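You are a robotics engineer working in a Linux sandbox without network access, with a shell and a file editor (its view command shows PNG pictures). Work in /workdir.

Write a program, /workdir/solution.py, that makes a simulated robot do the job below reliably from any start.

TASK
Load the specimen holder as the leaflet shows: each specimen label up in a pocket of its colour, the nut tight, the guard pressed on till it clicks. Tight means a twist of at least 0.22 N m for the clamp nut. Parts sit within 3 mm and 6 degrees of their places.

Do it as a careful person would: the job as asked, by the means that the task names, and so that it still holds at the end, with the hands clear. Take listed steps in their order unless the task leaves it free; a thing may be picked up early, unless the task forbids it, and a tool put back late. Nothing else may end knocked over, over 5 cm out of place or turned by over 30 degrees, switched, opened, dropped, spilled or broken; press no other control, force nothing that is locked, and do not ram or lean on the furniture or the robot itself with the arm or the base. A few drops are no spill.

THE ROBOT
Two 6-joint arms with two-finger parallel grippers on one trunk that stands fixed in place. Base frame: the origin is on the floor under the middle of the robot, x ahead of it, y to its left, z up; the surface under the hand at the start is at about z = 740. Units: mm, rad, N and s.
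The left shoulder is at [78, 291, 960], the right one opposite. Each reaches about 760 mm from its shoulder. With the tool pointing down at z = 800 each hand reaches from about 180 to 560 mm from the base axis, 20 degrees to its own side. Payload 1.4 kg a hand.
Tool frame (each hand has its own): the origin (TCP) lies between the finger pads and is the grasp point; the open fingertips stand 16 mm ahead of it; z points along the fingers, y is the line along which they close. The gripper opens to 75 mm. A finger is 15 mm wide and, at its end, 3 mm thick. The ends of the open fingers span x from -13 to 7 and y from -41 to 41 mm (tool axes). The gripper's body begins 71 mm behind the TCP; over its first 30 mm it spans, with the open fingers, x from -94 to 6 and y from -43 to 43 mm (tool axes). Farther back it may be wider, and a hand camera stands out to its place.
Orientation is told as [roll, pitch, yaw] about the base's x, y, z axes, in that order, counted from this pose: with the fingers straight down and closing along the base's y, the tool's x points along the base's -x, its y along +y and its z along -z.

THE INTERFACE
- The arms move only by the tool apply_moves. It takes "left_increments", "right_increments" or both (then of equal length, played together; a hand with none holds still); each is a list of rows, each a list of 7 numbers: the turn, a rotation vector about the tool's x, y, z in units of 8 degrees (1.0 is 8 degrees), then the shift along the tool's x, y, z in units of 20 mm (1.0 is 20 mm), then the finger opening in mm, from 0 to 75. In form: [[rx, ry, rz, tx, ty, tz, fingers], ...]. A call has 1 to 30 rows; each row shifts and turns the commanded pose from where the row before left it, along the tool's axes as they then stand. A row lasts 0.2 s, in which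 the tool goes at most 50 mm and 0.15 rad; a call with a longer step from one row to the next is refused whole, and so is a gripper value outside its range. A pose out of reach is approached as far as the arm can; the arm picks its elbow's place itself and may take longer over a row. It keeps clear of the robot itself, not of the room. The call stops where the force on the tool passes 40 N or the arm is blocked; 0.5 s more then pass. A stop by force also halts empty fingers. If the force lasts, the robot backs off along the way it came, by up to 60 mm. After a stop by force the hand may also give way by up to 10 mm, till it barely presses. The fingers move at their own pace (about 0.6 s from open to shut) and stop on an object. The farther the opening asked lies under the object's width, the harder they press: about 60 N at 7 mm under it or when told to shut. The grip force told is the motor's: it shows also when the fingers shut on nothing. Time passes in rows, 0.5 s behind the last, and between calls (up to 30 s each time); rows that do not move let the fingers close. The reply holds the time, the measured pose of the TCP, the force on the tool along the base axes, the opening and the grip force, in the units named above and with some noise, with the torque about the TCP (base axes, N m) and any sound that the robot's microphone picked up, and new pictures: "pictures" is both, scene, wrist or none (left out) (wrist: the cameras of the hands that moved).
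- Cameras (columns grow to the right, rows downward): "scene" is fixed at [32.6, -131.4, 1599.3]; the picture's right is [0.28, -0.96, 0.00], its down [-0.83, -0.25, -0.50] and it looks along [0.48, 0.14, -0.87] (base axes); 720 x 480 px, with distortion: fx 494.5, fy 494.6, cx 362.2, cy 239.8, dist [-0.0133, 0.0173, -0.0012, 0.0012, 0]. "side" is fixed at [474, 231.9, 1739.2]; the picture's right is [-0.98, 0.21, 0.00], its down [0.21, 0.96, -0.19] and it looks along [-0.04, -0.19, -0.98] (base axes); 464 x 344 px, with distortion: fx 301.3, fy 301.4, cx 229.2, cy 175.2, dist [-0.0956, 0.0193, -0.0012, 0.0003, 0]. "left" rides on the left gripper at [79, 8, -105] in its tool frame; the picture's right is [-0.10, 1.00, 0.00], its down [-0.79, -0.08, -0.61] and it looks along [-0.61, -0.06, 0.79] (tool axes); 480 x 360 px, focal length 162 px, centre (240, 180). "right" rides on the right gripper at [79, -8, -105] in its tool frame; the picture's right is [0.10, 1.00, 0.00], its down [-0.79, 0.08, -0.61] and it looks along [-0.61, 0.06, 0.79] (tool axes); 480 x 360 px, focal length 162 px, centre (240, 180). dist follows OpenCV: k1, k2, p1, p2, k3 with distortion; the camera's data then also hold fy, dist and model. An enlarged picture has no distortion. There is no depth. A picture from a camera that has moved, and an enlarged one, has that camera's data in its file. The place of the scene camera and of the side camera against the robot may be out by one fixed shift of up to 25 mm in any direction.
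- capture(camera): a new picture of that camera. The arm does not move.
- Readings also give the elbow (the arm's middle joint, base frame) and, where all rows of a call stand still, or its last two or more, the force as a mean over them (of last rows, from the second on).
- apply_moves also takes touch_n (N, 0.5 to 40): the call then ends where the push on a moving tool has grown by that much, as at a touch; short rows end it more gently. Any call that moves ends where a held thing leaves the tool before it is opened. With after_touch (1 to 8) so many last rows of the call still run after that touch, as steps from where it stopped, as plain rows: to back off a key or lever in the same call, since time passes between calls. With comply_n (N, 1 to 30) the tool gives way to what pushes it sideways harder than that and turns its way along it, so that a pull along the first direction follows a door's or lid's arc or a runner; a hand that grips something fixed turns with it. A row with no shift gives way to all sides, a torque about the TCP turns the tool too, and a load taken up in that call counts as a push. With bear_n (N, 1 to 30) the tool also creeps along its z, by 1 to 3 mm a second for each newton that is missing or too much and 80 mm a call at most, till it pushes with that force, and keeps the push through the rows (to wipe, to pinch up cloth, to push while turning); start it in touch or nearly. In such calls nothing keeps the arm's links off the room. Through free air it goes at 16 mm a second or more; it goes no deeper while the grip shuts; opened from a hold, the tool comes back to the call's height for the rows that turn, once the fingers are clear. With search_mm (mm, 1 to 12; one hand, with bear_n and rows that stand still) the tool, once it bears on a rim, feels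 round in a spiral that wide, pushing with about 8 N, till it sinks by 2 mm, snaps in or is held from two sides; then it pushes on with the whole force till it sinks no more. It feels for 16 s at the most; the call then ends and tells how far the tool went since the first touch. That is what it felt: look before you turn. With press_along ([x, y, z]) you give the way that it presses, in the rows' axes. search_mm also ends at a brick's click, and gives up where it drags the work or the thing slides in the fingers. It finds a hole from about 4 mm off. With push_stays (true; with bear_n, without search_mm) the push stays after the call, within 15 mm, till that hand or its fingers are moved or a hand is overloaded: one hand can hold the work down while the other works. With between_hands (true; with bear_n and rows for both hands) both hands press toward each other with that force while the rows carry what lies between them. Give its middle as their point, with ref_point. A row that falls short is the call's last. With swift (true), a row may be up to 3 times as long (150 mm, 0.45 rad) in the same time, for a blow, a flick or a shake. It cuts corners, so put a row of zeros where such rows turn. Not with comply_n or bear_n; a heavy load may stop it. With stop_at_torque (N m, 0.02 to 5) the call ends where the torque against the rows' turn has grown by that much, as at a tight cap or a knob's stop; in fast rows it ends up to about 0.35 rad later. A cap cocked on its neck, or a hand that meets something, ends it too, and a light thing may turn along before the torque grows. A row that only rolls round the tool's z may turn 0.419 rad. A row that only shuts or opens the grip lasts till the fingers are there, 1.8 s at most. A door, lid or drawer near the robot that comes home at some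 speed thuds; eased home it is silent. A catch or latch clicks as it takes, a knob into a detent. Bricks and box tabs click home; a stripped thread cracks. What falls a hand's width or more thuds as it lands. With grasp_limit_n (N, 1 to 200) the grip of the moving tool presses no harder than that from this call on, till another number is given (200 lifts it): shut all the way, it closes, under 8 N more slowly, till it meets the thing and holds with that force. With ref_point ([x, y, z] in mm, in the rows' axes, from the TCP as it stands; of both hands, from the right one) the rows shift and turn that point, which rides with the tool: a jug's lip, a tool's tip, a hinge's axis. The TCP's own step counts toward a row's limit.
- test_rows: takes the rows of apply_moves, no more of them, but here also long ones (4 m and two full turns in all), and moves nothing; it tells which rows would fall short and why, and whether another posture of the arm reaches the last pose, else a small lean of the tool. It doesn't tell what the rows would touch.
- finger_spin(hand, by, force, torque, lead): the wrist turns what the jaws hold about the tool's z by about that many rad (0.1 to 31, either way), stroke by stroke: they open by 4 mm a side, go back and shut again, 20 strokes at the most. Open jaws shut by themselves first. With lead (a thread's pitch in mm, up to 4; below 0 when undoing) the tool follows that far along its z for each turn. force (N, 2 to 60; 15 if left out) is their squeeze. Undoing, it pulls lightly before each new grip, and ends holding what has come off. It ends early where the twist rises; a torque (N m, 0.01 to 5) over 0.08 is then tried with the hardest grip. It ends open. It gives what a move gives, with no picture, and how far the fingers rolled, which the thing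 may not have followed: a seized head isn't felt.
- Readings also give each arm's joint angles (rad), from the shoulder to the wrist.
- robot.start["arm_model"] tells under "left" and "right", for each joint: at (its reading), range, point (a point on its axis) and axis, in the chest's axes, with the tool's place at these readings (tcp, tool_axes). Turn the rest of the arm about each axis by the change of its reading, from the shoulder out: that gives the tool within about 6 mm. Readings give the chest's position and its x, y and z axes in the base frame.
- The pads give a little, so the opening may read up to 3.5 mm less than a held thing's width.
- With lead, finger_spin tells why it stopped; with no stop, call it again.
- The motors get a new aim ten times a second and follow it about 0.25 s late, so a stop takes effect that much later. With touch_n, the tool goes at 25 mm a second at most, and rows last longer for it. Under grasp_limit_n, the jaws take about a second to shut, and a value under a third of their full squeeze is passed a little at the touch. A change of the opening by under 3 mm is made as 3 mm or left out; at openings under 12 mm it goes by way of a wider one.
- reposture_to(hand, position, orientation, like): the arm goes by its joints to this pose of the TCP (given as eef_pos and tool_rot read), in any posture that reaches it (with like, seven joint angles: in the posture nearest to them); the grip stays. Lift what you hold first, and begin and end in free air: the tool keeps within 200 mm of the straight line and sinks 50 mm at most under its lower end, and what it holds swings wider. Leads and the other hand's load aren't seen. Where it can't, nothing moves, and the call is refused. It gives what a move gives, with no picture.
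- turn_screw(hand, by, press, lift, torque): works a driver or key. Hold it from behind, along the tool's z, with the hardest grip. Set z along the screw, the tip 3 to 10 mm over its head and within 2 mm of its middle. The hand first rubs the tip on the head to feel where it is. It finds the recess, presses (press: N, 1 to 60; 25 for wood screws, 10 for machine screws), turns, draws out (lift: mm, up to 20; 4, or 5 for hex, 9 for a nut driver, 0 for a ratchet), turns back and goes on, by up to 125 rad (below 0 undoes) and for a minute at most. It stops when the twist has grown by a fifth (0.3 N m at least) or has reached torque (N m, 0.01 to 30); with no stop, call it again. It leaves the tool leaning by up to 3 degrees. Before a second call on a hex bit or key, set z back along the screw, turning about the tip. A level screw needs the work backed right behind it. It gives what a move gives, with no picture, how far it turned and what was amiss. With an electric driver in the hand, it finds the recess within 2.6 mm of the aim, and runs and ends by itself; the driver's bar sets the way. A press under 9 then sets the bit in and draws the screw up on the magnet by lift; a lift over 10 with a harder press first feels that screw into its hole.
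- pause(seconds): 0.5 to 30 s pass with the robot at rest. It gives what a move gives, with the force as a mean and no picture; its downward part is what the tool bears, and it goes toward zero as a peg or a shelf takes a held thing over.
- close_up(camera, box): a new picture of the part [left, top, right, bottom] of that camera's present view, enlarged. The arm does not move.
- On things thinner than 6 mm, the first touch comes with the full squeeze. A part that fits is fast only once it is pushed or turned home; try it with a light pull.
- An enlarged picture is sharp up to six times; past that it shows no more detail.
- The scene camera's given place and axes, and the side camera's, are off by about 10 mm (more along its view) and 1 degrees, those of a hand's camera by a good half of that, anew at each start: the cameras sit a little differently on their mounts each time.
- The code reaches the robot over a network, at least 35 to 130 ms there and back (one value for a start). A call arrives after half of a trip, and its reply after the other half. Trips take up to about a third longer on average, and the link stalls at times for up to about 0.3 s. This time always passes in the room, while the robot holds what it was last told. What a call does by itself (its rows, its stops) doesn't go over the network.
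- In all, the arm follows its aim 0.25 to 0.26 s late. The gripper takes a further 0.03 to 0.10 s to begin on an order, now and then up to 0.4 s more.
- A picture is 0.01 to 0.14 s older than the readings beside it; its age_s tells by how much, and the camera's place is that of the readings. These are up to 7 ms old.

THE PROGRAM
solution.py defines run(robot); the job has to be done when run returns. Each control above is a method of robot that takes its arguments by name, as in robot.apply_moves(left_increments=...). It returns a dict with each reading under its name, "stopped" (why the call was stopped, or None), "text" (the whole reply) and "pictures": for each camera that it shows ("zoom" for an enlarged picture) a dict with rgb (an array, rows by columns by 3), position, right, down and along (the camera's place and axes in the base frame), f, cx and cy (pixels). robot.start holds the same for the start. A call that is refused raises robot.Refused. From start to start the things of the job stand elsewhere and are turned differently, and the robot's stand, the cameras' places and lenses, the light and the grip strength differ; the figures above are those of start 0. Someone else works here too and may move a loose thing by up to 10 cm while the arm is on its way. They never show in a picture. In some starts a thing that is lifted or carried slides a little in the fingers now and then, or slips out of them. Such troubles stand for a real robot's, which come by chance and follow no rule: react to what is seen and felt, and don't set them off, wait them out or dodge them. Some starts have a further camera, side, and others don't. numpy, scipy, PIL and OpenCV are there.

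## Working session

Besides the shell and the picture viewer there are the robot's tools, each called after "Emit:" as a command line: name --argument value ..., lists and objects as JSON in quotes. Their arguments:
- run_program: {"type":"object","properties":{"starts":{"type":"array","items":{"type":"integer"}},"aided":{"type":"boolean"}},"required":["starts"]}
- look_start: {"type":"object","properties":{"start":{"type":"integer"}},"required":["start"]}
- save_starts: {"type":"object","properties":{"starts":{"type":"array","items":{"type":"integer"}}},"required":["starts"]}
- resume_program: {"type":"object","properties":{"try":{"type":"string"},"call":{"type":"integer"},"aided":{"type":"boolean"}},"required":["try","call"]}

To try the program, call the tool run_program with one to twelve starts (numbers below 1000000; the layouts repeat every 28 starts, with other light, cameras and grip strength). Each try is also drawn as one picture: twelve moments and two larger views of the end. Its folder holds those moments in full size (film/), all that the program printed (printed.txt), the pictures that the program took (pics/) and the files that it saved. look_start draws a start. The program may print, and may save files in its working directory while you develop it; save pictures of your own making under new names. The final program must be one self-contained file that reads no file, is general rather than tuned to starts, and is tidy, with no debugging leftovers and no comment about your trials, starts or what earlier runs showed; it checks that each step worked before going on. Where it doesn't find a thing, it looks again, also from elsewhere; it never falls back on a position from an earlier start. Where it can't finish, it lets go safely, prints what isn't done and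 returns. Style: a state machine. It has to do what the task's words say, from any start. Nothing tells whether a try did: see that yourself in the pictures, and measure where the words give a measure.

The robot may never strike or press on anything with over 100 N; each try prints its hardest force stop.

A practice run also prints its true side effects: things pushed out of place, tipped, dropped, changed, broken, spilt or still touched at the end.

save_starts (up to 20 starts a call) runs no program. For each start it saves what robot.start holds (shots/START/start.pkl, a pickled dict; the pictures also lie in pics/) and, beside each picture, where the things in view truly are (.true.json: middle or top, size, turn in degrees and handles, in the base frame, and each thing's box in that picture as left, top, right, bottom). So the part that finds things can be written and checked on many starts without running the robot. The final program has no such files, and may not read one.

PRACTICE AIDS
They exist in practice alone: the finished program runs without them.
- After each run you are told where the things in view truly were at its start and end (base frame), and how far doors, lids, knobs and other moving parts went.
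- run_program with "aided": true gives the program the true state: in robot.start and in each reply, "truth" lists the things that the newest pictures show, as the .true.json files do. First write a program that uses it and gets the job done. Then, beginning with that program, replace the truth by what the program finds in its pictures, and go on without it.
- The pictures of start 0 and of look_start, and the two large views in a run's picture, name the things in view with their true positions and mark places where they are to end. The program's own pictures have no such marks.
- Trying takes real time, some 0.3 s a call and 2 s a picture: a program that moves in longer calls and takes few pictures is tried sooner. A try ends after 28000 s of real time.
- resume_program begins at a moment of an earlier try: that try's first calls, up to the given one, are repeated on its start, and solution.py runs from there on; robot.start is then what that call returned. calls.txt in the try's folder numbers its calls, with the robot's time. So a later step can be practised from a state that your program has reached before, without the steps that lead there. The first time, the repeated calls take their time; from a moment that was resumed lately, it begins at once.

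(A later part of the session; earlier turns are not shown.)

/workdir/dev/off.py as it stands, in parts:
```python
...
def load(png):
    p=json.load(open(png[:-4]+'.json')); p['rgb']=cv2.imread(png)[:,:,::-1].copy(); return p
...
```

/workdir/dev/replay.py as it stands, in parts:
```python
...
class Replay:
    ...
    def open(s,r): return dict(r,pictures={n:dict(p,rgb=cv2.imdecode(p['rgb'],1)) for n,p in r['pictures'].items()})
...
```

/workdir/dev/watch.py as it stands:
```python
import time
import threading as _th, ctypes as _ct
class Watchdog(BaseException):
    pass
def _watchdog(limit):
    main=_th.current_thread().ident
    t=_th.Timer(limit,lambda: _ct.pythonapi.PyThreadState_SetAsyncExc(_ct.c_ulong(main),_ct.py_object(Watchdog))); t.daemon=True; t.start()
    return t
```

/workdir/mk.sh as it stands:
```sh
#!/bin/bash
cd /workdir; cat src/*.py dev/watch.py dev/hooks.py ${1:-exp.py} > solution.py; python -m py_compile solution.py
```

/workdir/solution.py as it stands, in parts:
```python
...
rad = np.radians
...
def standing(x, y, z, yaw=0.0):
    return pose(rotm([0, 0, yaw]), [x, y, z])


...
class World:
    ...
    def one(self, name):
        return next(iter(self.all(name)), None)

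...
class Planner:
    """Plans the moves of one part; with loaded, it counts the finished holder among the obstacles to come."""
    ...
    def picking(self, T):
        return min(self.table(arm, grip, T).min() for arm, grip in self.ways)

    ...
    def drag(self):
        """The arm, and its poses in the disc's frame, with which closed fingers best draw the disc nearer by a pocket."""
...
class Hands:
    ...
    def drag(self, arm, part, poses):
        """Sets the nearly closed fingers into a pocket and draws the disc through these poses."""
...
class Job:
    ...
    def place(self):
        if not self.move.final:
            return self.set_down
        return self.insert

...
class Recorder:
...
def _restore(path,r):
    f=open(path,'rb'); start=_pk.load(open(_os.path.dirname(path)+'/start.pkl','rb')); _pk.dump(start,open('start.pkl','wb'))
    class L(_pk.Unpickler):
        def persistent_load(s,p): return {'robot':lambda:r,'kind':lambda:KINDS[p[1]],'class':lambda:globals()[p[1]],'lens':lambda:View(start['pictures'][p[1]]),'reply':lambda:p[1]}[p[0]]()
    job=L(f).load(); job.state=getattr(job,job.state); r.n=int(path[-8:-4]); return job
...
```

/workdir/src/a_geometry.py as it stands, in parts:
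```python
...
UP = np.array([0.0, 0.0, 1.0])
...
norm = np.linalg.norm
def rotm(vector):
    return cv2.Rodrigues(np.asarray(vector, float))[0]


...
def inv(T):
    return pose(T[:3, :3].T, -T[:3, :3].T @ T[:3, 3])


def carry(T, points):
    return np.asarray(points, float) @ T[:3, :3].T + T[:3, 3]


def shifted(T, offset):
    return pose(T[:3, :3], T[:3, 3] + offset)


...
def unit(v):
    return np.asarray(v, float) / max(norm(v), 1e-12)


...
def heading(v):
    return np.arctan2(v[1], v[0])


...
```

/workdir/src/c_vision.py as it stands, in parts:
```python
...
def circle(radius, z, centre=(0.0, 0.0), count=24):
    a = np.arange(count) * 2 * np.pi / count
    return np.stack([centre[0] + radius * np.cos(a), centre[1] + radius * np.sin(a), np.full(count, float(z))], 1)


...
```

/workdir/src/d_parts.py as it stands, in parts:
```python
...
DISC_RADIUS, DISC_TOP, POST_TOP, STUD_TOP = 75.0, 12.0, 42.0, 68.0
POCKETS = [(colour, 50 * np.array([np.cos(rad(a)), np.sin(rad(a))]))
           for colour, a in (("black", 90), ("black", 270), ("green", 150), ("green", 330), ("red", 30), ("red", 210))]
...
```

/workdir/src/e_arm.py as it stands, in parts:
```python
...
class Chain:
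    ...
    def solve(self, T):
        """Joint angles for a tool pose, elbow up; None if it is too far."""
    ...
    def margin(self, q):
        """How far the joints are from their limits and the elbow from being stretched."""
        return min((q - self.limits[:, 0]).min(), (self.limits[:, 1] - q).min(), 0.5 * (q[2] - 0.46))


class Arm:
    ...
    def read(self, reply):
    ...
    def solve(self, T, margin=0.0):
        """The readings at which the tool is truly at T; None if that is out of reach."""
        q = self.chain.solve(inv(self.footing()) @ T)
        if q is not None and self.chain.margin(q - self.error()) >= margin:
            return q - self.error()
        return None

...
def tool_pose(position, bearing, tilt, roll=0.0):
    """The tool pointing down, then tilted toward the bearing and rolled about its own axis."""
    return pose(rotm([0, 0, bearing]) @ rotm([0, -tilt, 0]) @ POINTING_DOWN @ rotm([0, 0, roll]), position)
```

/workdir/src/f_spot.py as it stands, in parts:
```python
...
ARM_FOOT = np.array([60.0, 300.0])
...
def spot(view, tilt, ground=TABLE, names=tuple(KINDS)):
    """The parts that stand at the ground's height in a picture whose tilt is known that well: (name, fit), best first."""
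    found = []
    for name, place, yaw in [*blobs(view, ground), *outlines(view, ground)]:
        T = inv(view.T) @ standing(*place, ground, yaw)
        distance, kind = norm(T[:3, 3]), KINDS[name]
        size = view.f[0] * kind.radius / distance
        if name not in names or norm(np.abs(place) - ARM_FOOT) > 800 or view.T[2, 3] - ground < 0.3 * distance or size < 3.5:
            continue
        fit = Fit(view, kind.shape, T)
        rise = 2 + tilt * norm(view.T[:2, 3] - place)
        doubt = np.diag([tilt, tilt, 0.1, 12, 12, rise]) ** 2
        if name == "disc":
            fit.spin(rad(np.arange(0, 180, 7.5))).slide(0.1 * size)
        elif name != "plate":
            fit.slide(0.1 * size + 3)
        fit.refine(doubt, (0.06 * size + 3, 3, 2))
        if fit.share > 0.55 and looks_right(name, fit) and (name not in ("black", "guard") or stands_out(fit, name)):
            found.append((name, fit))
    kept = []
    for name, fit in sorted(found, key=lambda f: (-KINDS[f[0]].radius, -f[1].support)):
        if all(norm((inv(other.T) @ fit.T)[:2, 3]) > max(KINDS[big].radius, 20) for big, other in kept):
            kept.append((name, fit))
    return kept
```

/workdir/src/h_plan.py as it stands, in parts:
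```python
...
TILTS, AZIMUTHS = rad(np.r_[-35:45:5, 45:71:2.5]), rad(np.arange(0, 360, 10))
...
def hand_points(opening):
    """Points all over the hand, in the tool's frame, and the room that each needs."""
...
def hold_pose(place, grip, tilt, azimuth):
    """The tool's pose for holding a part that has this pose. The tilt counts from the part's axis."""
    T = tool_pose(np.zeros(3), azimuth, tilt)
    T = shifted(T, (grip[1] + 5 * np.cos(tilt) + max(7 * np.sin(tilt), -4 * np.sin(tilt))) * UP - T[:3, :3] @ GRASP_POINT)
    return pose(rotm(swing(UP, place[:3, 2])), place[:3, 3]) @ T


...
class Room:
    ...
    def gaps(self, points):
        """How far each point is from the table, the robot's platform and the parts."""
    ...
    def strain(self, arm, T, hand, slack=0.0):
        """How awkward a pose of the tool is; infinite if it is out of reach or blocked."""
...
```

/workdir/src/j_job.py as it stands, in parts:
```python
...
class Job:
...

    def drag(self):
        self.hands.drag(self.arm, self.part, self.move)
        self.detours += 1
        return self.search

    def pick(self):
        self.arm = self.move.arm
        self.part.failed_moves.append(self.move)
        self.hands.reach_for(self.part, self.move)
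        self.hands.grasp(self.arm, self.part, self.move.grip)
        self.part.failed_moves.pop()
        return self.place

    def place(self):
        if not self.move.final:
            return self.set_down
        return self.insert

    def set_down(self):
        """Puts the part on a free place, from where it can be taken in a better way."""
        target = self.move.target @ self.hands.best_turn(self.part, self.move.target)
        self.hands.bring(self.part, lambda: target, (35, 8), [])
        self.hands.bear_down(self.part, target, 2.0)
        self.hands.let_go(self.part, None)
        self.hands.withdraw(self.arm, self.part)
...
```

```bash
cd /workdir && cat dev/hooks.py | head -150; cat /tmp/f1.py
```

```text
# development only: recording, overlays, truth comparison
import pickle as _pk, os as _os, traceback as _tb
np.set_printoptions(precision=1, suppress=True, linewidth=200)
_NAME={'loading plate':'plate','holder disc':'disc','black specimen':'black','green specimen':'green','red specimen':'red','pressure plate':'pressure plate','clamp nut':'nut','thread guard':'guard'}
class Recorder:
    def __init__(s,robot):
        s.robot,s.start,s.Refused,s.log,s.n,s.truth,s.t=robot,robot.start,robot.Refused,[],0,[],0
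        s.keep('start',{},robot.start)
    def keep(s,name,k,r):
        c=dict(r); c['pictures']={n:dict(p,rgb=cv2.imencode('.png',np.asarray(p['rgb'],np.uint8))[1]) for n,p in (r.get('pictures') or {}).items()}
        s.log.append((name,k,c)); s.t=r.get('t',s.t)
        if r.get('truth'): s.truth=r['truth']
        if 'stop_at_torque' in k: s.lastM=r[[x for x in k if x.endswith('increments')][0][:-10]+'wrist_torque'][2]
        if name!='start':
            for key in ('sound','heard','sounds'):
                if r.get(key): print(f'  [{s.n}] {key}:',r[key])
            if r.get('stopped'): print(f'  [{s.n}] stopped:',r['stopped'][:90])
            for l in r.get('text','').split('\n'):
                if 'out of reach' in l: print(f'  [{s.n}] short:',l[-110:])
    def __getattr__(s,name):
        def call(**k):
            s.n+=1; r=getattr(s.robot,name)(**k); s.keep(name,k,r); return r
        return call
    def save(s):
        _pk.dump(s.log,open('rec.pkl','wb'))
_D={'fits':[],'view':None,'n':0,'robot':None,'save':True}
def _flush():
    v=_D['view']
    if v is not None and _D['save']:
        k=1.5 if v.width<600 else 1.0
        im=np.ascontiguousarray((255*(v.rgb[:,:,::-1]/255.)**0.7).astype(np.uint8))
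        cs=cv2.findContours(v.hidden.copy(),cv2.RETR_LIST,cv2.CHAIN_APPROX_NONE)[0]; cv2.drawContours(im,cs,-1,(255,120,0),1)
        im=cv2.resize(im,None,fx=k,fy=k,interpolation=cv2.INTER_CUBIC)
        for f,took in _D['fits']:
            if not hasattr(f,'rows') or f.count<10: continue
            uv=v.image(carry(f.T,f.rows[:,:3]))
            for p,ok in zip(uv,f.found):
                cv2.circle(im,tuple(np.rint(((p.clip(-999,1999)+0.5)*k-0.5)*8).astype(int)),9,((255,255,0) if ok else (255,0,255)) if took else ((0,200,255) if ok else (0,0,255)),-1,cv2.LINE_AA,3)
        if v.camera.arm: im=np.ascontiguousarray(im[::-1,::-1])
        cv2.putText(im,f"{_D['n']} {v.camera.name}",(4,16),0,0.55,(0,255,255),2)
        cv2.imwrite(f"o{_D['n']:03d}.jpg",im,[cv2.IMWRITE_JPEG_QUALITY,88])
    _D['view'],_D['fits']=None,[]
def _wrap(cls,name):
    def deco(f):
        old=getattr(cls,name); setattr(cls,name,lambda self,*a,**k: f(old,self,*a,**k))
    return deco
@_wrap(World,'look')
def _(old,self,*a,**k):
    _flush(); v=old(self,*a,**k); _D['view'],_D['n']=v,self.robot.n; return v
@_wrap(World,'take')
def _(old,self,view,predict,unknowns,fit,size,period=2*np.pi,trial=False):
    if not trial: _D['fits'].append((fit,True)); _D['took']=fit
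    r=old(self,view,predict,unknowns,fit,size,period,trial)
    if trial: _D['chi']=r
    return r
@_wrap(Fit,'refine')
def _(old,self,*a,**k):
    _D['last']=self; return old(self,*a,**k)
@_wrap(World,'measure')
def _(old,self,view,part,*a,**k):
    T0=inv(view.camera.pose())@part.pose(); _D['last']=None; ok=old(self,view,part,*a,**k); f=_D['took'] if ok else _D['last']
    if not ok and f is not None: _D['fits'].append((f,False))
    d=view.T[:3,:3]@((inv(view.camera.pose())@part.pose())[:3,3]-T0[:3,3])
    print(f"  [{_D['n']}] {part.name}{'(held)' if part.held else ''}: "+(f"sup {f.support:.2f} n {f.count} " if f is not None else '')+(f"chi {_D['chi']:.0f} moved {d}" if ok else 'NOT FOUND'))
    return ok
@_wrap(World,'calibrate')
def _(old,self,arm):
    m=self.cameras[arm.hand].mount; p=m.value.copy(); ok=old(self,arm)
    if not ok: _D['fits'].append((_D['last'],False))
    print(f"  [{_D['n']}] fingers {arm.hand} sup {_D['last'].support:.2f} mount {m.value[:3,3]} turn {np.degrees(rotv(p[:3,:3].T@m.value[:3,:3]))}")
    return ok
def report(world):
    best=world.known()
    for p in world.parts:
        T=p.pose(); print(f"PART {p.name} {T[:3,3]} yaw {np.degrees(yaw_of(T)):.1f} seen {len(p.sightings)}{'' if p in best else ' (spare)'}")
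    print('pins',[p.pin_votes.round(2).tolist() for p in world.parts if p.name=='plate'],'missing',world.missing())

def _off(arm,goal,point):
    T=arm.tool(); return f"{carry(T,point)-carry(goal,point)} {np.degrees(norm(rotv(T[:3,:3]@goal[:3,:3].T))):.1f}deg"
@_wrap(Arm,'settle')
def _(old,self,goal,point,*a,**k):
    n=self.robot.n; b=_off(self,goal,point); r=old(self,goal,point,*a,**k)
    print(f"  [{self.robot.n}] settle {b}"+(f" -> {_off(self,goal,point)} in {self.robot.n-n}" if self.robot.n>n else '')); return r
@_wrap(Hands,'reach_for')
def _(old,self,part,move):
    print(f"PICK {part.name} {part.pose()[:2,3]} {move.arm.hand} grip {move.grip} tilt {np.degrees(move.tilt):.0f} az {np.degrees(move.azimuth):.0f} cost {move.cost:.1f} final {move.final} t {self.world.robot.t:.0f}")
    old(self,part,move)
@_wrap(Hands,'drag')
def _(old,self,arm,part,poses):
    print(f"PICK drag {part.pose()[:2,3]} {arm.hand} {len(poses)} poses tilt {np.degrees(np.arccos(-poses[0][2,2])):.0f}"); old(self,arm,part,poses)
@_wrap(Hands,'bear_down')
def _(old,self,part,target,*a,**k):
    r=old(self,part,target,*a,**k); D=inv(target)@part.pose()
    print(f"  [{self.world.robot.n}] pressed {a}: off {part.pose()[:3,3]-target[:3,3]} lean {np.degrees(lean_of(D)):.1f} F {part.parent.force()}"); return r
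@_wrap(Arm,'press')
def _(old,self,force):
    z=self.tool()[2,3]; old(self,force)
    if force: print(f"  [{self.robot.n}] press {force}: dz {self.tool()[2,3]-z:.1f} F {self.force()}")
class _Saver(_pk.Pickler):
    def persistent_id(s,o):
        if isinstance(o,Recorder): return ('robot',)
        if isinstance(o,Kind): return ('kind',[k for k,v in KINDS.items() if v is o][0])
        if isinstance(o,type) and globals().get(o.__name__) is o and o.__name__!='Rotation': return ('class',o.__name__)
        if isinstance(o,View): return ('lens',[n for n,c in _D['job'].world.cameras.items() if c.lens is o][0])
        if isinstance(o,dict) and o.get('pictures'): return ('reply',{k:v for k,v in o.items() if k!='pictures'})
def _checkpoint(job,name):
    if not _D['save']: return
    st=job.state; job.state=name
    with open(f"ck{job.world.robot.n:04d}.pkl",'wb') as f: _Saver(f).dump(job)
    job.state=st
def _restore(path,r):
    f=open(path,'rb'); start=_pk.load(open(_os.path.dirname(path)+'/start.pkl','rb')); _pk.dump(start,open('start.pkl','wb'))
    class L(_pk.Unpickler):
        def persistent_load(s,p): return {'robot':lambda:r,'kind':lambda:KINDS[p[1]],'class':lambda:globals()[p[1]],'lens':lambda:View(start['pictures'][p[1]]),'reply':lambda:p[1]}[p[0]]()
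    job=L(f).load(); job.state=getattr(job,job.state); r.n=int(path[-8:-4]); return job
def _trace(name):
    old=getattr(Job,name)
    def state(self):
        r=self.world.robot
        if name in CHECKPOINTS: _checkpoint(self,name)
        if name not in QUIET: print(f"== {name} [{r.n}] t {r.t:.0f}")
        _n0=len(self.twists); nxt=old(self)
        if name=='search' and nxt.__name__=='choose' and self.arm is None: report(self.world)
        if name=='turn_nut': print(f"  [{r.n}] stroke turns {self.turns:.2f} z {self.part.place.value[2,3]:.1f} twists {self.twists[_n0:]} last {r.lastM}")
        if name=='reach_nut': print(f"  stroke tilt {np.degrees(self.stroke.tilt):.0f} az {np.degrees(self.stroke.azimuths[[0,-1]])}")
        if name=='check': print('  seated',self.part.name,self.part.place.value[:3,3]-self.seat.place,np.degrees(lean_of(self.part.place.value)).round(1))
        return nxt
    state.__name__=name; setattr(Job,name,state)
CHECKPOINTS=('choose','place'); QUIET=('choose','plan','pick','place','check','insert','turn_nut','swing_back','push_home','release')
for _n,_f in list(vars(Job).items()):
    if callable(_f) and _f.__code__.co_argcount==1 and _n not in('run','marks','open_seats') and not _n.startswith('_'): _trace(_n)
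def dev_run(robot,limit=2400,resume=None,tweak=None):
    import sys,io
    dog=_watchdog(limit); r=_D['robot']=Recorder(robot); t0=time.process_time(); out=sys.stdout; log=sys.stdout=io.StringIO()
    try:
        if resume: job=_restore(resume,r)
        else:
            job=Job(r)
            if _D['save']: _pk.dump({'pictures':{k:dict(v) for k,v in robot.start['pictures'].items()}},open('start.pkl','wb'))
        _D['job']=job
        if tweak: tweak(job)
        job.run()
    except BaseException: print('CRASH',_tb.format_exc()[-1200:])
    finally:
        sys.stdout=out; dog.cancel(); _flush(); r.save(); text=log.getvalue(); open('log.txt','w').write(text)
        if 'CRASH' in text: print(text[text.index('CRASH'):])
        print('\n'.join([l for l in text.split('\n') if l[:1].isalpha() and not l.startswith(('PICK','PART','pins','STROKE','CRASH'))][-14:]))
        print(f'calls {r.n} t {r.t:.0f} cpu {time.process_time()-t0:.0f}')
# test measure on recorded pictures from a checkpoint
import sys,os,pickle,cProfile,pstats
sys.path.insert(0,'/workdir/dev'); from replay import Replay
os.makedirs('/tmp/f1',exist_ok=True); os.chdir('/tmp/f1')
exec(compile(open('/workdir/solution.py').read(),'solution.py','exec'))
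run_='030_start3'; log=pickle.load(open(f'/workdir/runs/{run_}/rec.pkl','rb'))
def reply(n):
    c=dict(log[n][2]); c['pictures']={k:dict(p,rgb=cv2.imdecode(p['rgb'],1)) for k,p in c['pictures'].items()}; return c
class Fake:
    Refused=Exception; start=reply(0); n=0
    def close_up(s,**k): return reply(s.n)
for ck,n in ((320,322),(329,332),(340,342),(349,352),(360,362),(381,383),(390,392)):
    r=Recorder(Fake()); job=_restore(f'/workdir/runs/{run_}/ck{ck:04d}.pkl',r); w=job.world
    w.cleared=[np.c_[c,0*c[:,0]] for c in w.cleared[1:]]
    hand=log[n][1]['camera']; arm=w.arms[hand]
    for k in range(ck+1,n):
        if hand+'_eef_pos' in log[k][2]: arm.read(log[k][2])
    r.robot.n=n; r.n=n-1; p=w.one('pressure plate'); t0=time.process_time()
    job.hands.observe(arm,[p],35.); print('   ',p.pose()[:3,3],np.degrees(swing(UP,p.pose()[:3,2])),f'{time.process_time()-t0:.1f}s')
_flush()
pr=cProfile.Profile(); pr.enable(); P=Planner(w,p); m=P.plan([job.target(job.open_seats()[0])],6); pr.disable(); print(m.cost,m.final,m.tilt)
pstats.Stats(pr).sort_stats('tottime').print_stats(12)
```

```bash
cd /workdir && cat > /tmp/ed.py <<'EOF'
import glob
def _f(l): return glob.glob(f'/workdir/src/{l}_*.py')[0]
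def sub(l,a,b,n=1):
    p=_f(l); s=open(p).read(); assert s.count(a)>=1 and (n is None or s.count(a)==n),(l,a,s.count(a)); open(p,'w').write(s.replace(a,b))
def cut(l,a,b,new):
    p=_f(l); s=open(p).read(); i=s.index(a); j=s.index(b,i); open(p,'w').write(s[:i]+new+s[j:])
EOF
cat > /tmp/d1.py <<'EOF'
import sys,os,pickle
os.makedirs('/tmp/f1',exist_ok=True); os.chdir('/tmp/f1')
exec(compile(open('/workdir/solution.py').read(),'solution.py','exec'))
run_='035_start3'; log=pickle.load(open(f'/workdir/runs/{run_}/rec.pkl','rb'))
def reply(n):
    c=dict(log[n][2]); c['pictures']={k:dict(p,rgb=cv2.imdecode(p['rgb'],1)) for k,p in c['pictures'].items()}; return c
class Fake:
    Refused=Exception; start=reply(0); n=0
r=Recorder(Fake()); job=_restore(f'/workdir/runs/{run_}/ck0013.pkl',r); w=job.world
d=w.one('disc'); print(w.arms['left'].chain.points)
for xy in ((792,133),(826,39),(850,60),(870,133),(880,180)):
  for yaw in (48,63,78):
    d.place.value=standing(*xy,740,rad(yaw)); P=Planner(w,d); arm,poses=P.drag()
    print(xy,yaw,'pick',P.picking(P.source),'drag',len(poses),[ (np.degrees(np.arccos(-T[2,2])).round(),(P.source@T)[:3,3].round()) for T in poses[::5]])
EOF
python /tmp/d1.py; sed -n 1,272p src/e_arm.py
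```

```text
[[  59.9  300.   919.1]
 [  74.7  286.5  960. ]
 [ 120.4  245.  1216.7]
 [ 306.2   76.1 1240.5]
 [ 335.3   49.7 1166.3]
 [ 306.3   76.7 1131.2]]
(792, 133) 48 pick inf drag 11 [(np.float64(58.0), array([738., 170., 763.])), (np.float64(48.0), array([695., 147., 764.])), (np.float64(35.0), array([652., 124., 765.]))]
(792, 133) 63 pick inf drag 11 [(np.float64(52.0), array([731., 159., 763.])), (np.float64(45.0), array([688., 137., 764.])), (np.float64(40.0), array([644., 114., 765.]))]
(792, 133) 78 pick inf drag 11 [(np.float64(52.0), array([727., 147., 763.])), (np.float64(48.0), array([683., 125., 764.])), (np.float64(40.0), array([640., 102., 765.]))]
(826, 39) 48 pick inf drag 0 []
(826, 39) 63 pick inf drag 0 []
(826, 39) 78 pick inf drag 0 []
(850, 60) 48 pick inf drag 0 []
(850, 60) 63 pick inf drag 0 []
(850, 60) 78 pick inf drag 0 []
(870, 133) 48 pick inf drag 0 []
(870, 133) 63 pick inf drag 0 []
(870, 133) 78 pick inf drag 0 []
(880, 180) 48 pick inf drag 0 []
(880, 180) 63 pick inf drag 0 []
(880, 180) 78 pick inf drag 0 []
# ----------------------------------------------------------------------------
# The arms
# ----------------------------------------------------------------------------

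JOINTS = [0, 1, 3, 4, 5, 6]
STIFFNESS = np.array([80.0, 80.0, 80.0, 10.0, 10.0, 10.0]) * 1000      # N mm / rad
FRICTION_LAG = np.array([4.5, 10.0, 17.0, 20.5, 15.0, 13.0]) / 1000    # rad that a joint trails its aim
RIPPLE = np.array([3.0, 4.5, 5.0, 3.0, 2.0, 2.3]) / 1000               # how that varies from place to place
STICK_SLIP = np.array([1.5, 2.8, 5.0, 4.0, 2.0, 2.2]) / 1000
BACKLASH = rad([0.17, 0.07, 0.01, 0.03, 0.14, 0.07])
JOINT_PLAY = rad([0.1, 0.15, 0.15, 0.25, 0.2, 0.2])


class Trouble(Exception):
    """A step did not work out."""


class Chain:
    """Kinematics of one arm: a vertical axis, three parallel ones, and a wrist of two."""

    def __init__(self, start, hand):
        model = start["arm_model"][hand]
        chest = from_axes(start["chest axes"], start["chest position"])
        self.q0, self.limits = np.array(model["at"])[JOINTS], np.array(model["range"])[JOINTS]
        self.points = carry(chest, np.array(model["point"])[JOINTS])
        self.axes = np.array([unit(chest[:3, :3] @ a) for a in np.array(model["axis"])[JOINTS]])
        self.T0 = chest @ from_axes(model["tool_axes"], model["tcp"])
        along = np.linalg.lstsq(self.axes[4:].T, self.points[5] - self.points[4], rcond=None)[0]
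        wrist = self.points[4] + along[0] * self.axes[4]
        self.wrist = carry(inv(self.T0), wrist)
        outward = cross(self.axes[1], UP)
        self.heading = heading(outward)
        flat = [complex((p - self.points[0]) @ outward, p[2]) for p in (*self.points[1:4], wrist)]
        self.links = np.diff([0] + flat)
        way = np.sign(cross(self.T0[:3, 2], self.axes[1]) @ self.axes[4])
        self.wrist_axis = way * complex(self.axes[4] @ outward, self.axes[4][2])

    def frames(self, q):
        """The tool's pose, and each joint's axis and a point on it."""
        R, p, axes, points = np.eye(3), np.zeros(3), [], []
        for axis, point, angle in zip(self.axes, self.points, q - self.q0):
            axes.append(R @ axis)
            points.append(R @ point + p)
            R = R @ rotm(axis * angle)
            p = points[-1] - R @ point
        return pose(R, p) @ self.T0, np.array(axes), np.array(points)

    def tool(self, q):
        return self.frames(q)[0]

    def jacobian(self, q, point):
        """How a point of the tool turns (rows 0 to 2) and shifts (3 to 5) with the joints."""
        T, axes, points = self.frames(q)
        return np.vstack([axes.T, cross(axes, carry(T, point) - points).T])

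    def solve(self, T):
        """Joint angles for a tool pose, elbow up; None if it is too far."""
        wrist = carry(T, self.wrist)
        bearing = heading(wrist - self.points[0])
        outward = np.array([np.cos(bearing), np.sin(bearing), 0.0])
        axis = cross(T[:3, 2], [-outward[1], outward[0], 0.0])
        pitch = np.angle(complex(axis @ outward, axis[2]) / self.wrist_axis)
        shoulder, upper, fore, last = self.links
        span = complex((wrist - self.points[0]) @ outward, wrist[2]) - last * np.exp(1j * pitch) - shoulder
        cosine = (abs(span) ** 2 + abs(upper) ** 2 - abs(fore) ** 2) / (2 * abs(span) * abs(upper))
        if abs(cosine) >= 1:
            return None
        elbow = abs(upper) * np.exp(1j * (np.angle(span) + np.arccos(cosine)))
        raised, bent = np.angle(elbow / upper), np.angle((span - elbow) / fore)
        dq = np.array([wrap(bearing - self.heading) * self.axes[0][2], -raised, raised - bent, bent - pitch, 0, 0])
        rest = (rotm(self.axes[0] * dq[0]) @ rotm(self.axes[1] * -pitch)).T @ T[:3, :3] @ self.T0[:3, :3].T
        dq[4] = angle_about(self.axes[4], self.axes[5], rest @ self.axes[5])
        dq[5] = angle_about(self.axes[5], self.axes[4], rotm(self.axes[4] * dq[4]).T @ rest @ self.axes[4])
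        q = self.q0 + dq
        q[5] = wrap(q[5])
        return q

    def margin(self, q):
        """How far the joints are from their limits and the elbow from being stretched."""
        return min((q - self.limits[:, 0]).min(), (self.limits[:, 1] - q).min(), 0.5 * (q[2] - 0.46))


class Arm:
    """One arm. Poses are true ones, as far as the filter knows them; q is what the motors read."""

    def __init__(self, robot, hand, belief):
        self.robot, self.hand, self.belief = robot, hand, belief
        self.chain = Chain(robot.start, hand)
        self.base = belief.add(pose(position=self.chain.points[0]), [0.004, 0.015, 0.004, 12, 5, 3])
        self.offsets = belief.add(np.zeros(6), rad([0.6, 0.8, 0.8, 3.0, 2.5, 1.5]))
        self.play = belief.add(np.zeros(6), JOINT_PLAY)
        self.unknowns = [self.base, self.offsets, self.play]
        self.q, self.slack = self.chain.q0.copy(), np.zeros(6)
        self.lag = np.zeros((6, 3))
        self.lag_doubt = np.array([np.diag([0.003, 0.001 + 0.12 * lag, ripple]) ** 2 for lag, ripple in zip(FRICTION_LAG, RIPPLE)])
        self.load, self.sounds = 0.0, []
        self.read(robot.start)
        self.aim, self.side, self.jaws = self.q.copy(), np.zeros(6), 75.0

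    def read(self, reply):
        self.reply, self.opening = reply, reply[self.hand + "_opening"]
        self.sounds += [reply["heard"]] if reply.get("heard") else []
        self.told = pose(Rotation.from_euler("xyz", reply[self.hand + "_tool_rot"]).as_matrix() @ POINTING_DOWN,
                         reply[self.hand + "_eef_pos"])
        q = np.array(reply[self.hand + "_joint angles"], float)[JOINTS]
        T = self.chain.tool(q)
        miss = np.append(rotv(self.told[:3, :3] @ T[:3, :3].T), self.told[:3, 3] - T[:3, 3])
        weights = np.repeat([2000.0, 10.0], 3)
        J = self.chain.jacobian(q, np.zeros(3)) * weights[:, None]
        q = q + np.linalg.solve(J.T @ J + 2e6 * np.eye(6), J.T @ (weights * miss))
        keep = np.exp(-np.abs(q - self.q) / 0.15)
        self.play.value = self.play.value * keep
        self.belief.loosen(self.play, JOINT_PLAY * np.sqrt(1 - keep ** 2), keep)
        self.slack = np.clip(self.slack + self.q - q, -BACKLASH, BACKLASH)
        self.q = q

    def error(self):
        return self.offsets.value + self.play.value + self.slack

    def footing(self):
        return self.base.value @ pose(position=-self.chain.points[0])

    def tool(self, q=None):
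        return self.footing() @ self.chain.tool((self.q if q is None else q) + self.error())

    def pose(self):
        return self.tool()

    def solve(self, T, margin=0.0):
        """The readings at which the tool is truly at T; None if that is out of reach."""
        q = self.chain.solve(inv(self.footing()) @ T)
        if q is not None and self.chain.margin(q - self.error()) >= margin:
            return q - self.error()
        return None

    def force(self):
        return np.array(self.reply.get(self.hand + "_mean force", self.reply[self.hand + "_ft_force"]), float)

    def resync(self):
        """Gives the robot a known commanded pose, one that just holds the arm where it is."""
        self.side = np.zeros(6)
        self.aim = self.q + self.lead(self.q)
        T = self.chain.tool(self.aim)
        turn = Rotation.from_matrix(T[:3, :3] @ POINTING_DOWN).as_euler("xyz")
        try:
            self.read(self.robot.reposture_to(hand=self.hand, position=T[:3, 3].tolist(), orientation=turn.tolist(),
                                              like=list(self.reply[self.hand + "_joint angles"])))
        except self.robot.Refused:
            self.aim = self.q.copy()

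    def send(self, aims, **options):
        """Commands the joints through aims, a row each; returns why the robot ended the move early, or None."""
        rows, last = [], self.chain.tool(self.aim)
        for aim in aims:
            D = inv(last) @ self.chain.tool(aim)
            parts = 1 + int(max(norm(D[:3, 3]) / 42, norm(rotv(D[:3, :3])) / 0.13, np.abs(aim - self.aim).max() / 0.25))
            for k in range(1, parts + 1):
                T = self.chain.tool(self.aim + (aim - self.aim) * k / parts)
                D, last = inv(last) @ T, T
                rows.append([*(rotv(D[:3, :3]) / rad(8)).tolist(), *(D[:3, 3] / 20).tolist(), float(self.jaws)])
            self.aim = aim
        for first in range(0, len(rows), 30):
            self.read(self.robot.apply_moves(**{self.hand + "_increments": rows[first:first + 30]}, **options))
            reason = self.reply["stopped"] or ("a row fell short" if "out of reach" in self.reply["text"] else None)
            if reason:
                self.resync()
                return reason
        return None

    def give(self, q, force):
        """The extra aim that makes the tool exert a force."""
        return self.chain.jacobian(q, np.zeros(3))[3:].T @ force / STIFFNESS

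    def lead(self, q):
        """How far the aims must be ahead of the joints, for the friction and the load. The shoulder's friction grows with the reach."""
        lever = self.give(q, UP)
        lead = self.load * lever + self.lag[:, 0] + self.side * (FRICTION_LAG + self.lag[:, 1]) + self.lag[:, 2]
        lead[1] += (1.3 - 3.9 * self.side[1]) * lever[1] - 0.0035
        return lead

    def aims_for(self, path):
        """Aims with which the joints follow the path, and which of them it moves."""
        aims, last, asked = [], self.q, np.zeros(6, bool)
        keep = np.exp(-norm(path[-1] - self.q) / 0.5)
        self.lag[:, 2] *= keep
        self.lag_doubt *= np.outer([1, 1, keep], [1, 1, keep])
        self.lag_doubt[:, 2, 2] += (1 - keep ** 2) * RIPPLE ** 2
        for q in path:
            moving = np.abs(q - last) > 0.0008
            self.side, last, asked = np.where(moving, np.sign(q - last), self.side), np.where(moving, q, last), asked | moving
            aims.append(np.clip(np.where(asked, q + self.lead(q), self.aim), *(self.chain.limits + [0.01, -0.01]).T))
        return aims, asked

    def follow(self, path):
        """Moves through free air along a path of joint angles. A loaded arm that trails far may be told blocked at its goal."""
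        aims, asked = self.aims_for(path)
        easing = [self.aim + share * (aims[0] - self.aim) for share in (0.55, 0.75, 0.9)] if len(path) < 3 else []
        stopped = self.send(easing + aims + aims[-1:] * 3)
        if stopped and not (self.load and "blocked" in stopped and norm((self.tool() - self.tool(path[-1]))[:3, 3]) < 25):
            raise Trouble(f"the {self.hand} arm was stopped: {stopped}")
        if not stopped and not self.stretched():
            self.learn_friction(asked)

    def push_along(self, path, force, **options):
        """Follows a path while pressing down; returns why the robot stopped, or None."""
        aims = [aim + self.give(q, -force * UP) for aim, q in zip(self.aims_for(path)[0], path)]
        return self.send(aims + aims[-1:] * 2, **options)

    def stretched(self):
        """Whether the elbow is so nearly straight that the arm follows badly and is slow to come to rest."""
        return min(self.q[2], self.aim[2]) < 0.64

    def learn_friction(self, asked):
        surprise = self.aim - self.q - self.lead(self.q)
        for j in np.flatnonzero(asked):
            h, P = np.array([1.0, self.side[j], 1.0]), self.lag_doubt[j]
            gain = P @ h / max(h @ P @ h + STICK_SLIP[j] ** 2, surprise[j] ** 2 / 4)
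            self.lag[j] += gain * surprise[j]
            P -= np.outer(gain, h @ P)

    def joint_path(self, q, start=None, pace=30.0):
        start = self.q if start is None else start
        places = [self.chain.tool(start + (q - start) * s)[:3, 3] for s in np.linspace(0, 1, 5)]
        count = 1 + int(max(norm(np.diff(places, axis=0), axis=1).sum(), 300 * np.abs(q - start).max()) / pace)
        return [start + (q - start) * (k + 1) / count for k in range(count)]

    def miss(self, goal, point):
        T = self.tool()
        return np.append(rotv(goal[:3, :3] @ T[:3, :3].T), carry(goal, point) - carry(T, point))

    def correction(self, goal, point, weights):
        """The step of the fewest joints that brings a tool point to its goal, given that each joint moves in jerks."""
        miss = weights * self.miss(goal, point)
        J = weights[:, None] * self.chain.jacobian(self.q + self.error(), point)
        best, cost = np.zeros(6), miss @ miss
        for choice in range(1, 64):
            use = (choice >> np.arange(6)) & 1 > 0
            step = np.zeros(6)
            step[use] = np.linalg.solve(J[:, use].T @ J[:, use] + 400 * np.eye(use.sum()), J[:, use].T @ miss)
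            jerks = STICK_SLIP * use * np.where(step * self.side < 0, [1, 1, 2.2, 1.6, 1, 1], 1)
            left = np.sum((miss - J @ step) ** 2) + np.sum((J * jerks) ** 2)
            if left < cost and self.chain.margin(self.q + step) > 0:
                best, cost = step, left
        return best

    def settle(self, goal, point, across=0.8, upward=2.0, turn=0.025, rounds=4):
        """Corrects the pose until a tool point is within the given distances of its goal; returns what is left."""
        weights = 1 / np.array([turn, turn, turn, across, across, upward])
        for _ in range(rounds):
            step = self.correction(goal, point, weights)
            miss = weights * self.miss(goal, point)
            if max(norm(miss[:3]), norm(miss[3:5]), abs(miss[5])) < 1 or not step.any():
                break
            self.follow(self.joint_path(self.q + step, pace=15.0))
        return self.miss(goal, point)[3:]

    def press(self, force):
        """Makes the tool press down with this force, or with none, from where it stands."""
        self.side = np.zeros(6)
        aim = self.q + self.lead(self.q) + self.give(self.q, -force * UP)
        self.send([self.aim + share * (aim - self.aim) for share in ((0.35, 0.7, 1, 1, 1) if force else (1, 1))])

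    def grip(self, opening, **options):
        self.jaws = float(np.clip(opening, 0, 75))
        self.send([self.aim], **options)


def tool_pose(position, bearing, tilt, roll=0.0):
    """The tool pointing down, then tilted toward the bearing and rolled about its own axis."""
    return pose(rotm([0, 0, bearing]) @ rotm([0, -tilt, 0]) @ POINTING_DOWN @ rotm([0, 0, roll]), position)
```

```bash
cd /workdir && cat src/d_parts.py; grep -h -B3 -A0 "is not where it was" runs/03[0-5]*/log.txt | grep -E "PICK|Trouble" | head -60; grep -h "PICK drag" runs/*/log.txt | sort | uniq -c | sort -k1,1nr | head -30
```

```text
# ----------------------------------------------------------------------------
# The parts. Each has its origin in the middle of its underside, z up; the plate's
# pins and the disc's holes lie on their x axes.
# ----------------------------------------------------------------------------

PLATE_HALF, PLATE_TOP, PIN_TOP, PIN_OFFSET = 85.0, 16.0, 26.0, 65.0
DISC_RADIUS, DISC_TOP, POST_TOP, STUD_TOP = 75.0, 12.0, 42.0, 68.0
POCKETS = [(colour, 50 * np.array([np.cos(rad(a)), np.sin(rad(a))]))
           for colour, a in (("black", 90), ("black", 270), ("green", 150), ("green", 330), ("red", 30), ("red", 210))]
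TINT = {"black": (LUM, 1), "green": (GREEN, -1), "red": (RED, -1)}


def steep(outline, height, angle=45.0, centre=(0.0, 0.0)):
    """Whether a level face is seen from more than so many degrees above."""
    return outline.eye[2] - height > norm(outline.eye[:2] - centre) * np.tan(rad(angle))


def specimen_shape(colour):
    channel, sign = TINT[colour]

    def shape(o):
        if steep(o, 24, 18):
            o.ring(7.0, 24.0, LUM, -1, count=28)
            o.ring(*((15.0, 23.0) if steep(o, 24) else (14.0, 24.0)), channel, sign, side="far")
        else:
            o.ring(14.0, 24.0, LUM, -1, side="near")
            if steep(o, 24, 6):
                o.ring(14.0, 24.0, LUM, 1, count=28, side="far")
        o.ring(15.0, 1.0, channel, sign, side="near")
        o.flanks(15.0, 1.0, 23.0, channel, sign)
    return shape


def guard_shape(o):
    o.ring(*((12.0, 18.0) if steep(o, 21) else (9.0, 21.0)), LUM, 1, side="far")
    o.ring(12.0, 0.0, LUM, 1, side="near")
    o.flanks(12.0, 0.0, 18.0, LUM, 1)


def nut_shape(o):
    a = np.arange(64) * 2 * np.pi / 64 + np.pi / 64
    radial = np.stack([np.cos(a), np.sin(a), 0 * a], 1)
    across = cross(UP, radial)
    radius, rise = 19.95 + 0.5 * np.cos(16 * a), -8.0 * np.sin(16 * a)
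    tangent = across * radius[:, None] + radial * rise[:, None]
    points = radial * radius[:, None]
    facing = (radial * (o.eye - points)).sum(1) / norm(o.eye - points, axis=1)
    collar = (radial @ o.eye - 18.0) * 3.5 > 2.0 * o.eye[2]
    for keep, z in ((facing < -0.1, 13.0), ((facing > 0.1) & ~collar, 3.5)):
        o.add(points[keep] + z * UP, tangent[keep] / 21, radial[keep], GOLD, -1)
    o.add(18.0 * radial[collar], across[collar], radial[collar], GOLD, -1)
    o.flanks(20.7, 3.5, 13.0, GOLD, -1, count=3)
    o.ring(4.25, 13.7, GOLD, 0, count=20)


def pressure_plate_shape(o):
    o.ring(60.0, 6.0, LUM, 0, count=60, side="far")
    o.ring(60.0, 0.0, LUM, 1, count=60, side="near")
    o.ring(20.0, 19.0, LUM, 0, count=30)
    o.ring(13.5, 19.0, LUM, 0, count=30)
    o.solid(20.0, 6.0, 19.0)


def disc_shape(o):
    for colour, centre in POCKETS:
        channel, sign = TINT[colour]
        if steep(o, DISC_TOP, 10, centre):
            o.ring(20.35, DISC_TOP, channel, sign, centre, 24)
            o.ring(17.0, DISC_TOP, channel, -sign, centre, 16)
    o.ring(DISC_RADIUS, DISC_TOP, LUM, 0, count=48, side="far")
    if steep(o, DISC_TOP, 20):
        for way in (-1, 1):
            o.ring(5.3, DISC_TOP, LUM, 1, (way * PIN_OFFSET, 0), 8)
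    else:
        for z in (0.0, DISC_TOP):
            o.ring(DISC_RADIUS, z, LUM, 0, count=60, side="near")
    o.solid(13.0, DISC_TOP, POST_TOP)
    o.solid(4.0, POST_TOP, STUD_TOP)


def plate_shape(o):
    """The slab stands on feet and has a shadow under it: from close by, its near edges are no use."""
    sides = circle(1.0, 0.0, count=4)
    near = sides @ o.eye > PLATE_HALF
    for k, (outward, onward) in enumerate(zip(sides, np.roll(sides, -1, 0))):
        if not near[k] or norm(o.eye) > 260:
            middle = PLATE_HALF * outward + (2.0 if near[k] else PLATE_TOP - 0.5) * UP
            o.line(middle - 80 * onward, middle + 80 * onward, outward, LUM, 1, 40)
        if near[k] != near[(k + 1) % 4]:
            corner = (PLATE_HALF - 2) * (outward + onward)
            across = unit(cross(UP, corner - o.eye))
            across *= np.sign(across @ corner)
            o.line(corner + 2 * across + 5.5 * UP, corner + 2 * across + 13.5 * UP, across, LUM, 1, 14)


def pins_shape(o, yaw):
    for way in (-1, 1):
        centre = way * PIN_OFFSET * rotm([0, 0, yaw])[:2, 0]
        o.ring(2.9, PIN_TOP, LUM, -1, centre, 10, side="far")
        o.flanks(3.7, PLATE_TOP + 2, PIN_TOP - 2, LUM, -1, centre, 4)


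def fingers_shape(opening):
    """The fingers' silhouette in the hand's camera, in the tool's frame."""
    g = opening / 2
    edges = [((7, g + 0.6, 16), (7, g + 2.2, 16), UP, 4), ((5, g, 16), (-2, g, 16), (0, -1, 0), 6),
             ((-8.1, g, 13), (-32.1, g, -20), (0, -1, 0), 20), ((7, g + 3, 14), (6.5, g + 7, -6), (0, 1, 0), 12),
             ((6, g + 10.7, -16), (5.5, g + 19.6, -36), (0, 1, 0), 12)]

    def shape(o):
        for mirror in (np.array([1, 1, 1]), np.array([1, -1, 1])):
            for a, b, outward, count in edges:
                o.line(mirror * a, mirror * b, mirror * outward, LUM, 1, count)
    return shape


class Kind:
    """solids: upright cylinders (radius, low, high); grips: (width, height of the fingertips) of each way to hold it;
    period: the turn after which it looks the same, 0 if it is round."""

    def __init__(self, shape, solids, grips=(), period=0.0, weight=0.0, number=1):
        self.shape, self.solids, self.grips = shape, solids, grips
        self.period, self.weight, self.number = period, weight, number
        self.radius, self.height = solids[0][0], solids[-1][2]


KINDS = {
    "plate": Kind(plate_shape, [(PLATE_HALF, 0, PLATE_TOP)], period=np.pi / 2),
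    "disc": Kind(disc_shape, [(DISC_RADIUS, 0, DISC_TOP), (13, DISC_TOP, POST_TOP), (4, POST_TOP, STUD_TOP)],
                 [(26, 22), (8, 53)], period=np.pi, weight=4.5),
    "pressure plate": Kind(pressure_plate_shape, [(60, 0, 6), (20, 6, 19)], [(40, 8)], weight=2.5),
    "nut": Kind(nut_shape, [(21, 0, 14)], [(41, 2.5)], weight=1.0),
    "guard": Kind(guard_shape, [(12, 0, 21)], [(24, 6), (24, 13)]),
    **{colour: Kind(specimen_shape(colour), [(15, 0, 24)], [(30, 12.5)], number=2) for colour in TINT}}


PICK pressure plate [423.5   8.5] right grip (40, 8) tilt 30 az 50 cost 3.3 final True t 745
Trouble: the pressure plate is not where it was
PICK pressure plate [422.5   8. ] right grip (40, 8) tilt 30 az 100 cost 4.8 final True t 765
Trouble: the pressure plate is not where it was
PICK pressure plate [423.5   8.6] right grip (40, 8) tilt 35 az 30 cost 8.1 final True t 792
Trouble: the pressure plate is not where it was
PICK pressure plate [422.9   8. ] right grip (40, 8) tilt 35 az 100 cost 10.8 final True t 813
Trouble: the pressure plate is not where it was
PICK pressure plate [422.8   8.2] right grip (40, 8) tilt 25 az 40 cost 13.2 final True t 839
Trouble: the pressure plate is not where it was
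PICK pressure plate [422.1   7.8] left grip (40, 8) tilt 10 az 270 cost 14.3 final False t 884
Trouble: the pressure plate is not where it was
PICK pressure plate [422.1   5.7] right grip (40, 8) tilt 5 az 80 cost 14.7 final False t 917
Trouble: the pressure plate is not where it was
PICK red [420.8 -99.3] right grip (30, 12.5) tilt 25 az 30 cost 2.5 final True t 433
Trouble: the red is not where it was
PICK pressure plate [541.2 232.5] left grip (40, 8) tilt 40 az 20 cost 8.8 final True t 360
Trouble: the pressure plate is not where it was
PICK drag [796.9 129.1] left 9 poses tilt 57
Trouble: the disc is not where it was
PICK green [342.7 -93.8] left grip (30, 12.5) tilt 25 az 310 cost 2.5 final True t 237
Trouble: the green is not where it was
      1 PICK drag [768.6 130.6] left 7 poses tilt 53
      1 PICK drag [771.4 130.5] left 9 poses tilt 52
      1 PICK drag [772.6  43.4] left 11 poses tilt 55
      1 PICK drag [773.5  42.8] left 11 poses tilt 52
      1 PICK drag [789.8 129.4] left 9 poses tilt 55
      1 PICK drag [790.6 129.2] left 9 poses tilt 55
      1 PICK drag [792.6 128.7] left 9 poses tilt 57
      1 PICK drag [793.6 128.8] left 9 poses tilt 60
      1 PICK drag [794.6 128.9] left 9 poses tilt 60
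      1 PICK drag [796.9 129.1] left 9 poses tilt 57
```

```bash
cd /workdir && cat >> /tmp/d1.py <<'EOF'
arm=w.arms['left']; print(arm.chain.limits.round(2), np.abs(arm.chain.links), arm.chain.wrist)
hand=hand_points(0.0)
for tilt in range(45,91,5):
  for roll in (0,90,180):
    best=None
    for R in np.arange(650,820,2.0):
        b=rad(-20); tip=np.array([60+R*np.cos(b),300+R*np.sin(b),740])
        T=tool_pose(np.zeros(3),b,rad(tilt),rad(roll)); T=shifted(T,tip+[0,0,10]-T[:3,:3]@[0,0,16])
        q=arm.chain.solve(T)
        if q is not None and arm.chain.margin(q)>0.01: best=R,q.round(2),(carry(T,hand[0])[:,2]-740).min().round(),(carry(T,hand[0][hand[0][:,2]<-10])[:,2]-740).min().round()
    print(tilt,roll,best)
EOF
python /tmp/d1.py | tail -40
```

```text
(870, 133) 78 pick inf drag 0 []
(880, 180) 48 pick inf drag 0 []
(880, 180) 63 pick inf drag 0 []
(880, 180) 78 pick inf drag 0 []
[[-2.6  3. ]
 [-1.5  2.1]
 [ 0.   3. ]
 [-1.5  1.5]
 [ 0.   3.1]
 [-2.1  2.1]] [960.2 264.  252.2  74.1] [ -44.    -0.  -166.3]
45 0 (np.float64(682.0), array([ 0.3,  1.4,  0.5,  0.4,  1.6, -0. ]), np.float64(5.0), np.float64(27.0))
45 90 (np.float64(710.0), array([ 0.4,  1.5,  0.5,  0.3,  1.6, -1.5]), np.float64(8.0), np.float64(22.0))
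45 180 None
50 0 (np.float64(700.0), array([ 0.3,  1.5,  0.5,  0.3,  1.6, -0. ]), np.float64(5.0), np.float64(19.0))
50 90 (np.float64(724.0), array([ 0.4,  1.5,  0.5,  0.2,  1.6, -1.5]), np.float64(8.0), np.float64(19.0))
50 180 None
55 0 (np.float64(716.0), array([ 0.3,  1.5,  0.5,  0.2,  1.6, -0. ]), np.float64(4.0), np.float64(5.0))
55 90 (np.float64(736.0), array([ 0.4,  1.6,  0.5,  0.1,  1.6, -1.5]), np.float64(8.0), np.float64(13.0))
55 180 None
60 0 (np.float64(730.0), array([ 0.3,  1.5,  0.5,  0.1,  1.6, -0. ]), np.float64(-10.0), np.float64(-10.0))
60 90 (np.float64(746.0), array([ 0.4,  1.6,  0.5, -0. ,  1.6, -1.5]), np.float64(5.0), np.float64(5.0))
60 180 None
65 0 (np.float64(742.0), array([ 0.3,  1.6,  0.5, -0.1,  1.6,  0. ]), np.float64(-25.0), np.float64(-25.0))
65 90 (np.float64(752.0), array([ 0.4,  1.6,  0.5, -0.1,  1.6, -1.5]), np.float64(-2.0), np.float64(-2.0))
65 180 None
70 0 (np.float64(750.0), array([ 0.3,  1.6,  0.5, -0.2,  1.6,  0. ]), np.float64(-40.0), np.float64(-40.0))
70 90 (np.float64(756.0), array([ 0.4,  1.7,  0.5, -0.3,  1.6, -1.6]), np.float64(-10.0), np.float64(-10.0))
70 180 None
75 0 (np.float64(758.0), array([ 0.3,  1.6,  0.5, -0.3,  1.6,  0. ]), np.float64(-55.0), np.float64(-55.0))
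75 90 (np.float64(756.0), array([ 0.4,  1.7,  0.5, -0.4,  1.6, -1.6]), np.float64(-17.0), np.float64(-17.0))
75 180 None
80 0 (np.float64(762.0), array([ 0.3,  1.7,  0.5, -0.4,  1.6,  0. ]), np.float64(-69.0), np.float64(-69.0))
80 90 (np.float64(754.0), array([ 0.4,  1.8,  0.5, -0.5,  1.6, -1.6]), np.float64(-24.0), np.float64(-24.0))
80 180 None
85 0 (np.float64(762.0), array([ 0.3,  1.7,  0.5, -0.6,  1.6,  0. ]), np.float64(-82.0), np.float64(-82.0))
85 90 (np.float64(750.0), array([ 0.4,  1.8,  0.5, -0.7,  1.6, -1.6]), np.float64(-31.0), np.float64(-31.0))
85 180 None
90 0 (np.float64(760.0), array([ 0.3,  1.8,  0.5, -0.7,  1.6,  0. ]), np.float64(-95.0), np.float64(-95.0))
90 90 (np.float64(742.0), array([ 0.4,  1.9,  0.5, -0.8,  1.6, -1.6]), np.float64(-38.0), np.float64(-38.0))
90 180 None
```

```bash
cd /workdir && python - <<'EOF'
exec(open('/tmp/ed.py').read())
sub('f','norm(np.abs(place) - ARM_FOOT) > 800 or','norm(np.abs(place) - ARM_FOOT) > 780 + kind.radius or')
s=open(_f('h')).read(); i=s.index('    def drag(self):')
s=s[:i]+'''    def drag(self):
        """The arm, and its poses in the disc's frame, with which closed fingers best draw the disc nearer:
        by a pocket or, at the very end of the reach, by the top of its rim."""
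        centre, hand, best = self.source[:3, 3], hand_points(0.0), (0.0, None, [])
        arm = min(self.arms, key=lambda arm: norm((arm.chain.points[0] - centre)[:2]))
        inward, rim = unit((arm.chain.points[0] - centre) * [1, 1, 0]), centre + circle(DISC_RADIUS, 5.5)
        pocket = max((carry(self.source, [*place, 0]) for _, place in POCKETS), key=lambda place: place @ inward)
        for first, slack, rolls in ((pocket + 8 * inward, 0.0, [0, -25, 25, -50, 50]), (centre + 66 * inward + 3 * UP, 4.0, [-50, 50, -80, 80])):
            for angle, roll in product(rad([0, -20, 20, -40, 40]), rad(rolls)) if best[1] is None else ():
                way, poses, worst = rotm(angle * UP) @ inward, [], 0.0
                for length in np.arange(0, 101, 10.0):
                    tip = first + length * way
                    bearing = heading(tip - arm.chain.points[0])
                    choices = [hold_pose(standing(*tip), (0, 8), tilt, bearing) @ standing(0, 0, 0, roll) for tilt in TILTS[-16:]]
                    strains = [self.after.strain(arm, T, hand, slack) for T in choices]
                    if not np.isfinite(strains).any() or length and self.after.gaps(rim + length * way).min() < 5:
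                        break
                    poses.append(inv(self.source) @ choices[np.argmin(strains)])
                    worst = max(worst, min(strains))
                    best = max(best, (length * np.cos(angle) / (5 + worst), arm, list(poses)), key=lambda drag: drag[0])
        return best[1:]


'''
open(_f('h'),'w').write(s)
EOF
./mk.sh; python /tmp/d1.py | head -22 | tail -16; cat runs/035_start3/calls.txt | sed -n 14,24p | cut -c1-160; ls exp*.py; cat exp_res*.py 2>/dev/null | head -20
```

```text
(792, 133) 48 pick inf drag 11 [(np.float64(58.0), array([738., 170., 763.])), (np.float64(48.0), array([695., 147., 764.])), (np.float64(35.0), array([652., 124., 765.]))]
(792, 133) 63 pick inf drag 11 [(np.float64(52.0), array([731., 159., 763.])), (np.float64(45.0), array([688., 137., 764.])), (np.float64(40.0), array([644., 114., 765.]))]
(792, 133) 78 pick inf drag 11 [(np.float64(52.0), array([727., 147., 763.])), (np.float64(48.0), array([683., 125., 764.])), (np.float64(40.0), array([640., 102., 765.]))]
(826, 39) 48 pick inf drag 0 []
(826, 39) 63 pick inf drag 0 []
(826, 39) 78 pick inf drag 0 []
(850, 60) 48 pick inf drag 0 []
(850, 60) 63 pick inf drag 0 []
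(850, 60) 78 pick inf drag 0 []
(870, 133) 48 pick inf drag 0 []
(870, 133) 63 pick inf drag 0 []
(870, 133) 78 pick inf drag 0 []
(880, 180) 48 pick inf drag 0 []
(880, 180) 63 pick inf drag 0 []
(880, 180) 78 pick inf drag 0 []
[[-2.6  3. ]
14 52.8 s apply_moves
15 59.5 s apply_moves
16 61.2 s pause
17 61.3 s close_up
18 63.1 s reposture_to
19 65.3 s apply_moves
20 68.0 s apply_moves
21 68.1 s capture
22 78.8 s apply_moves
23 79.0 s capture
24 85.3 s capture
exp.py
```

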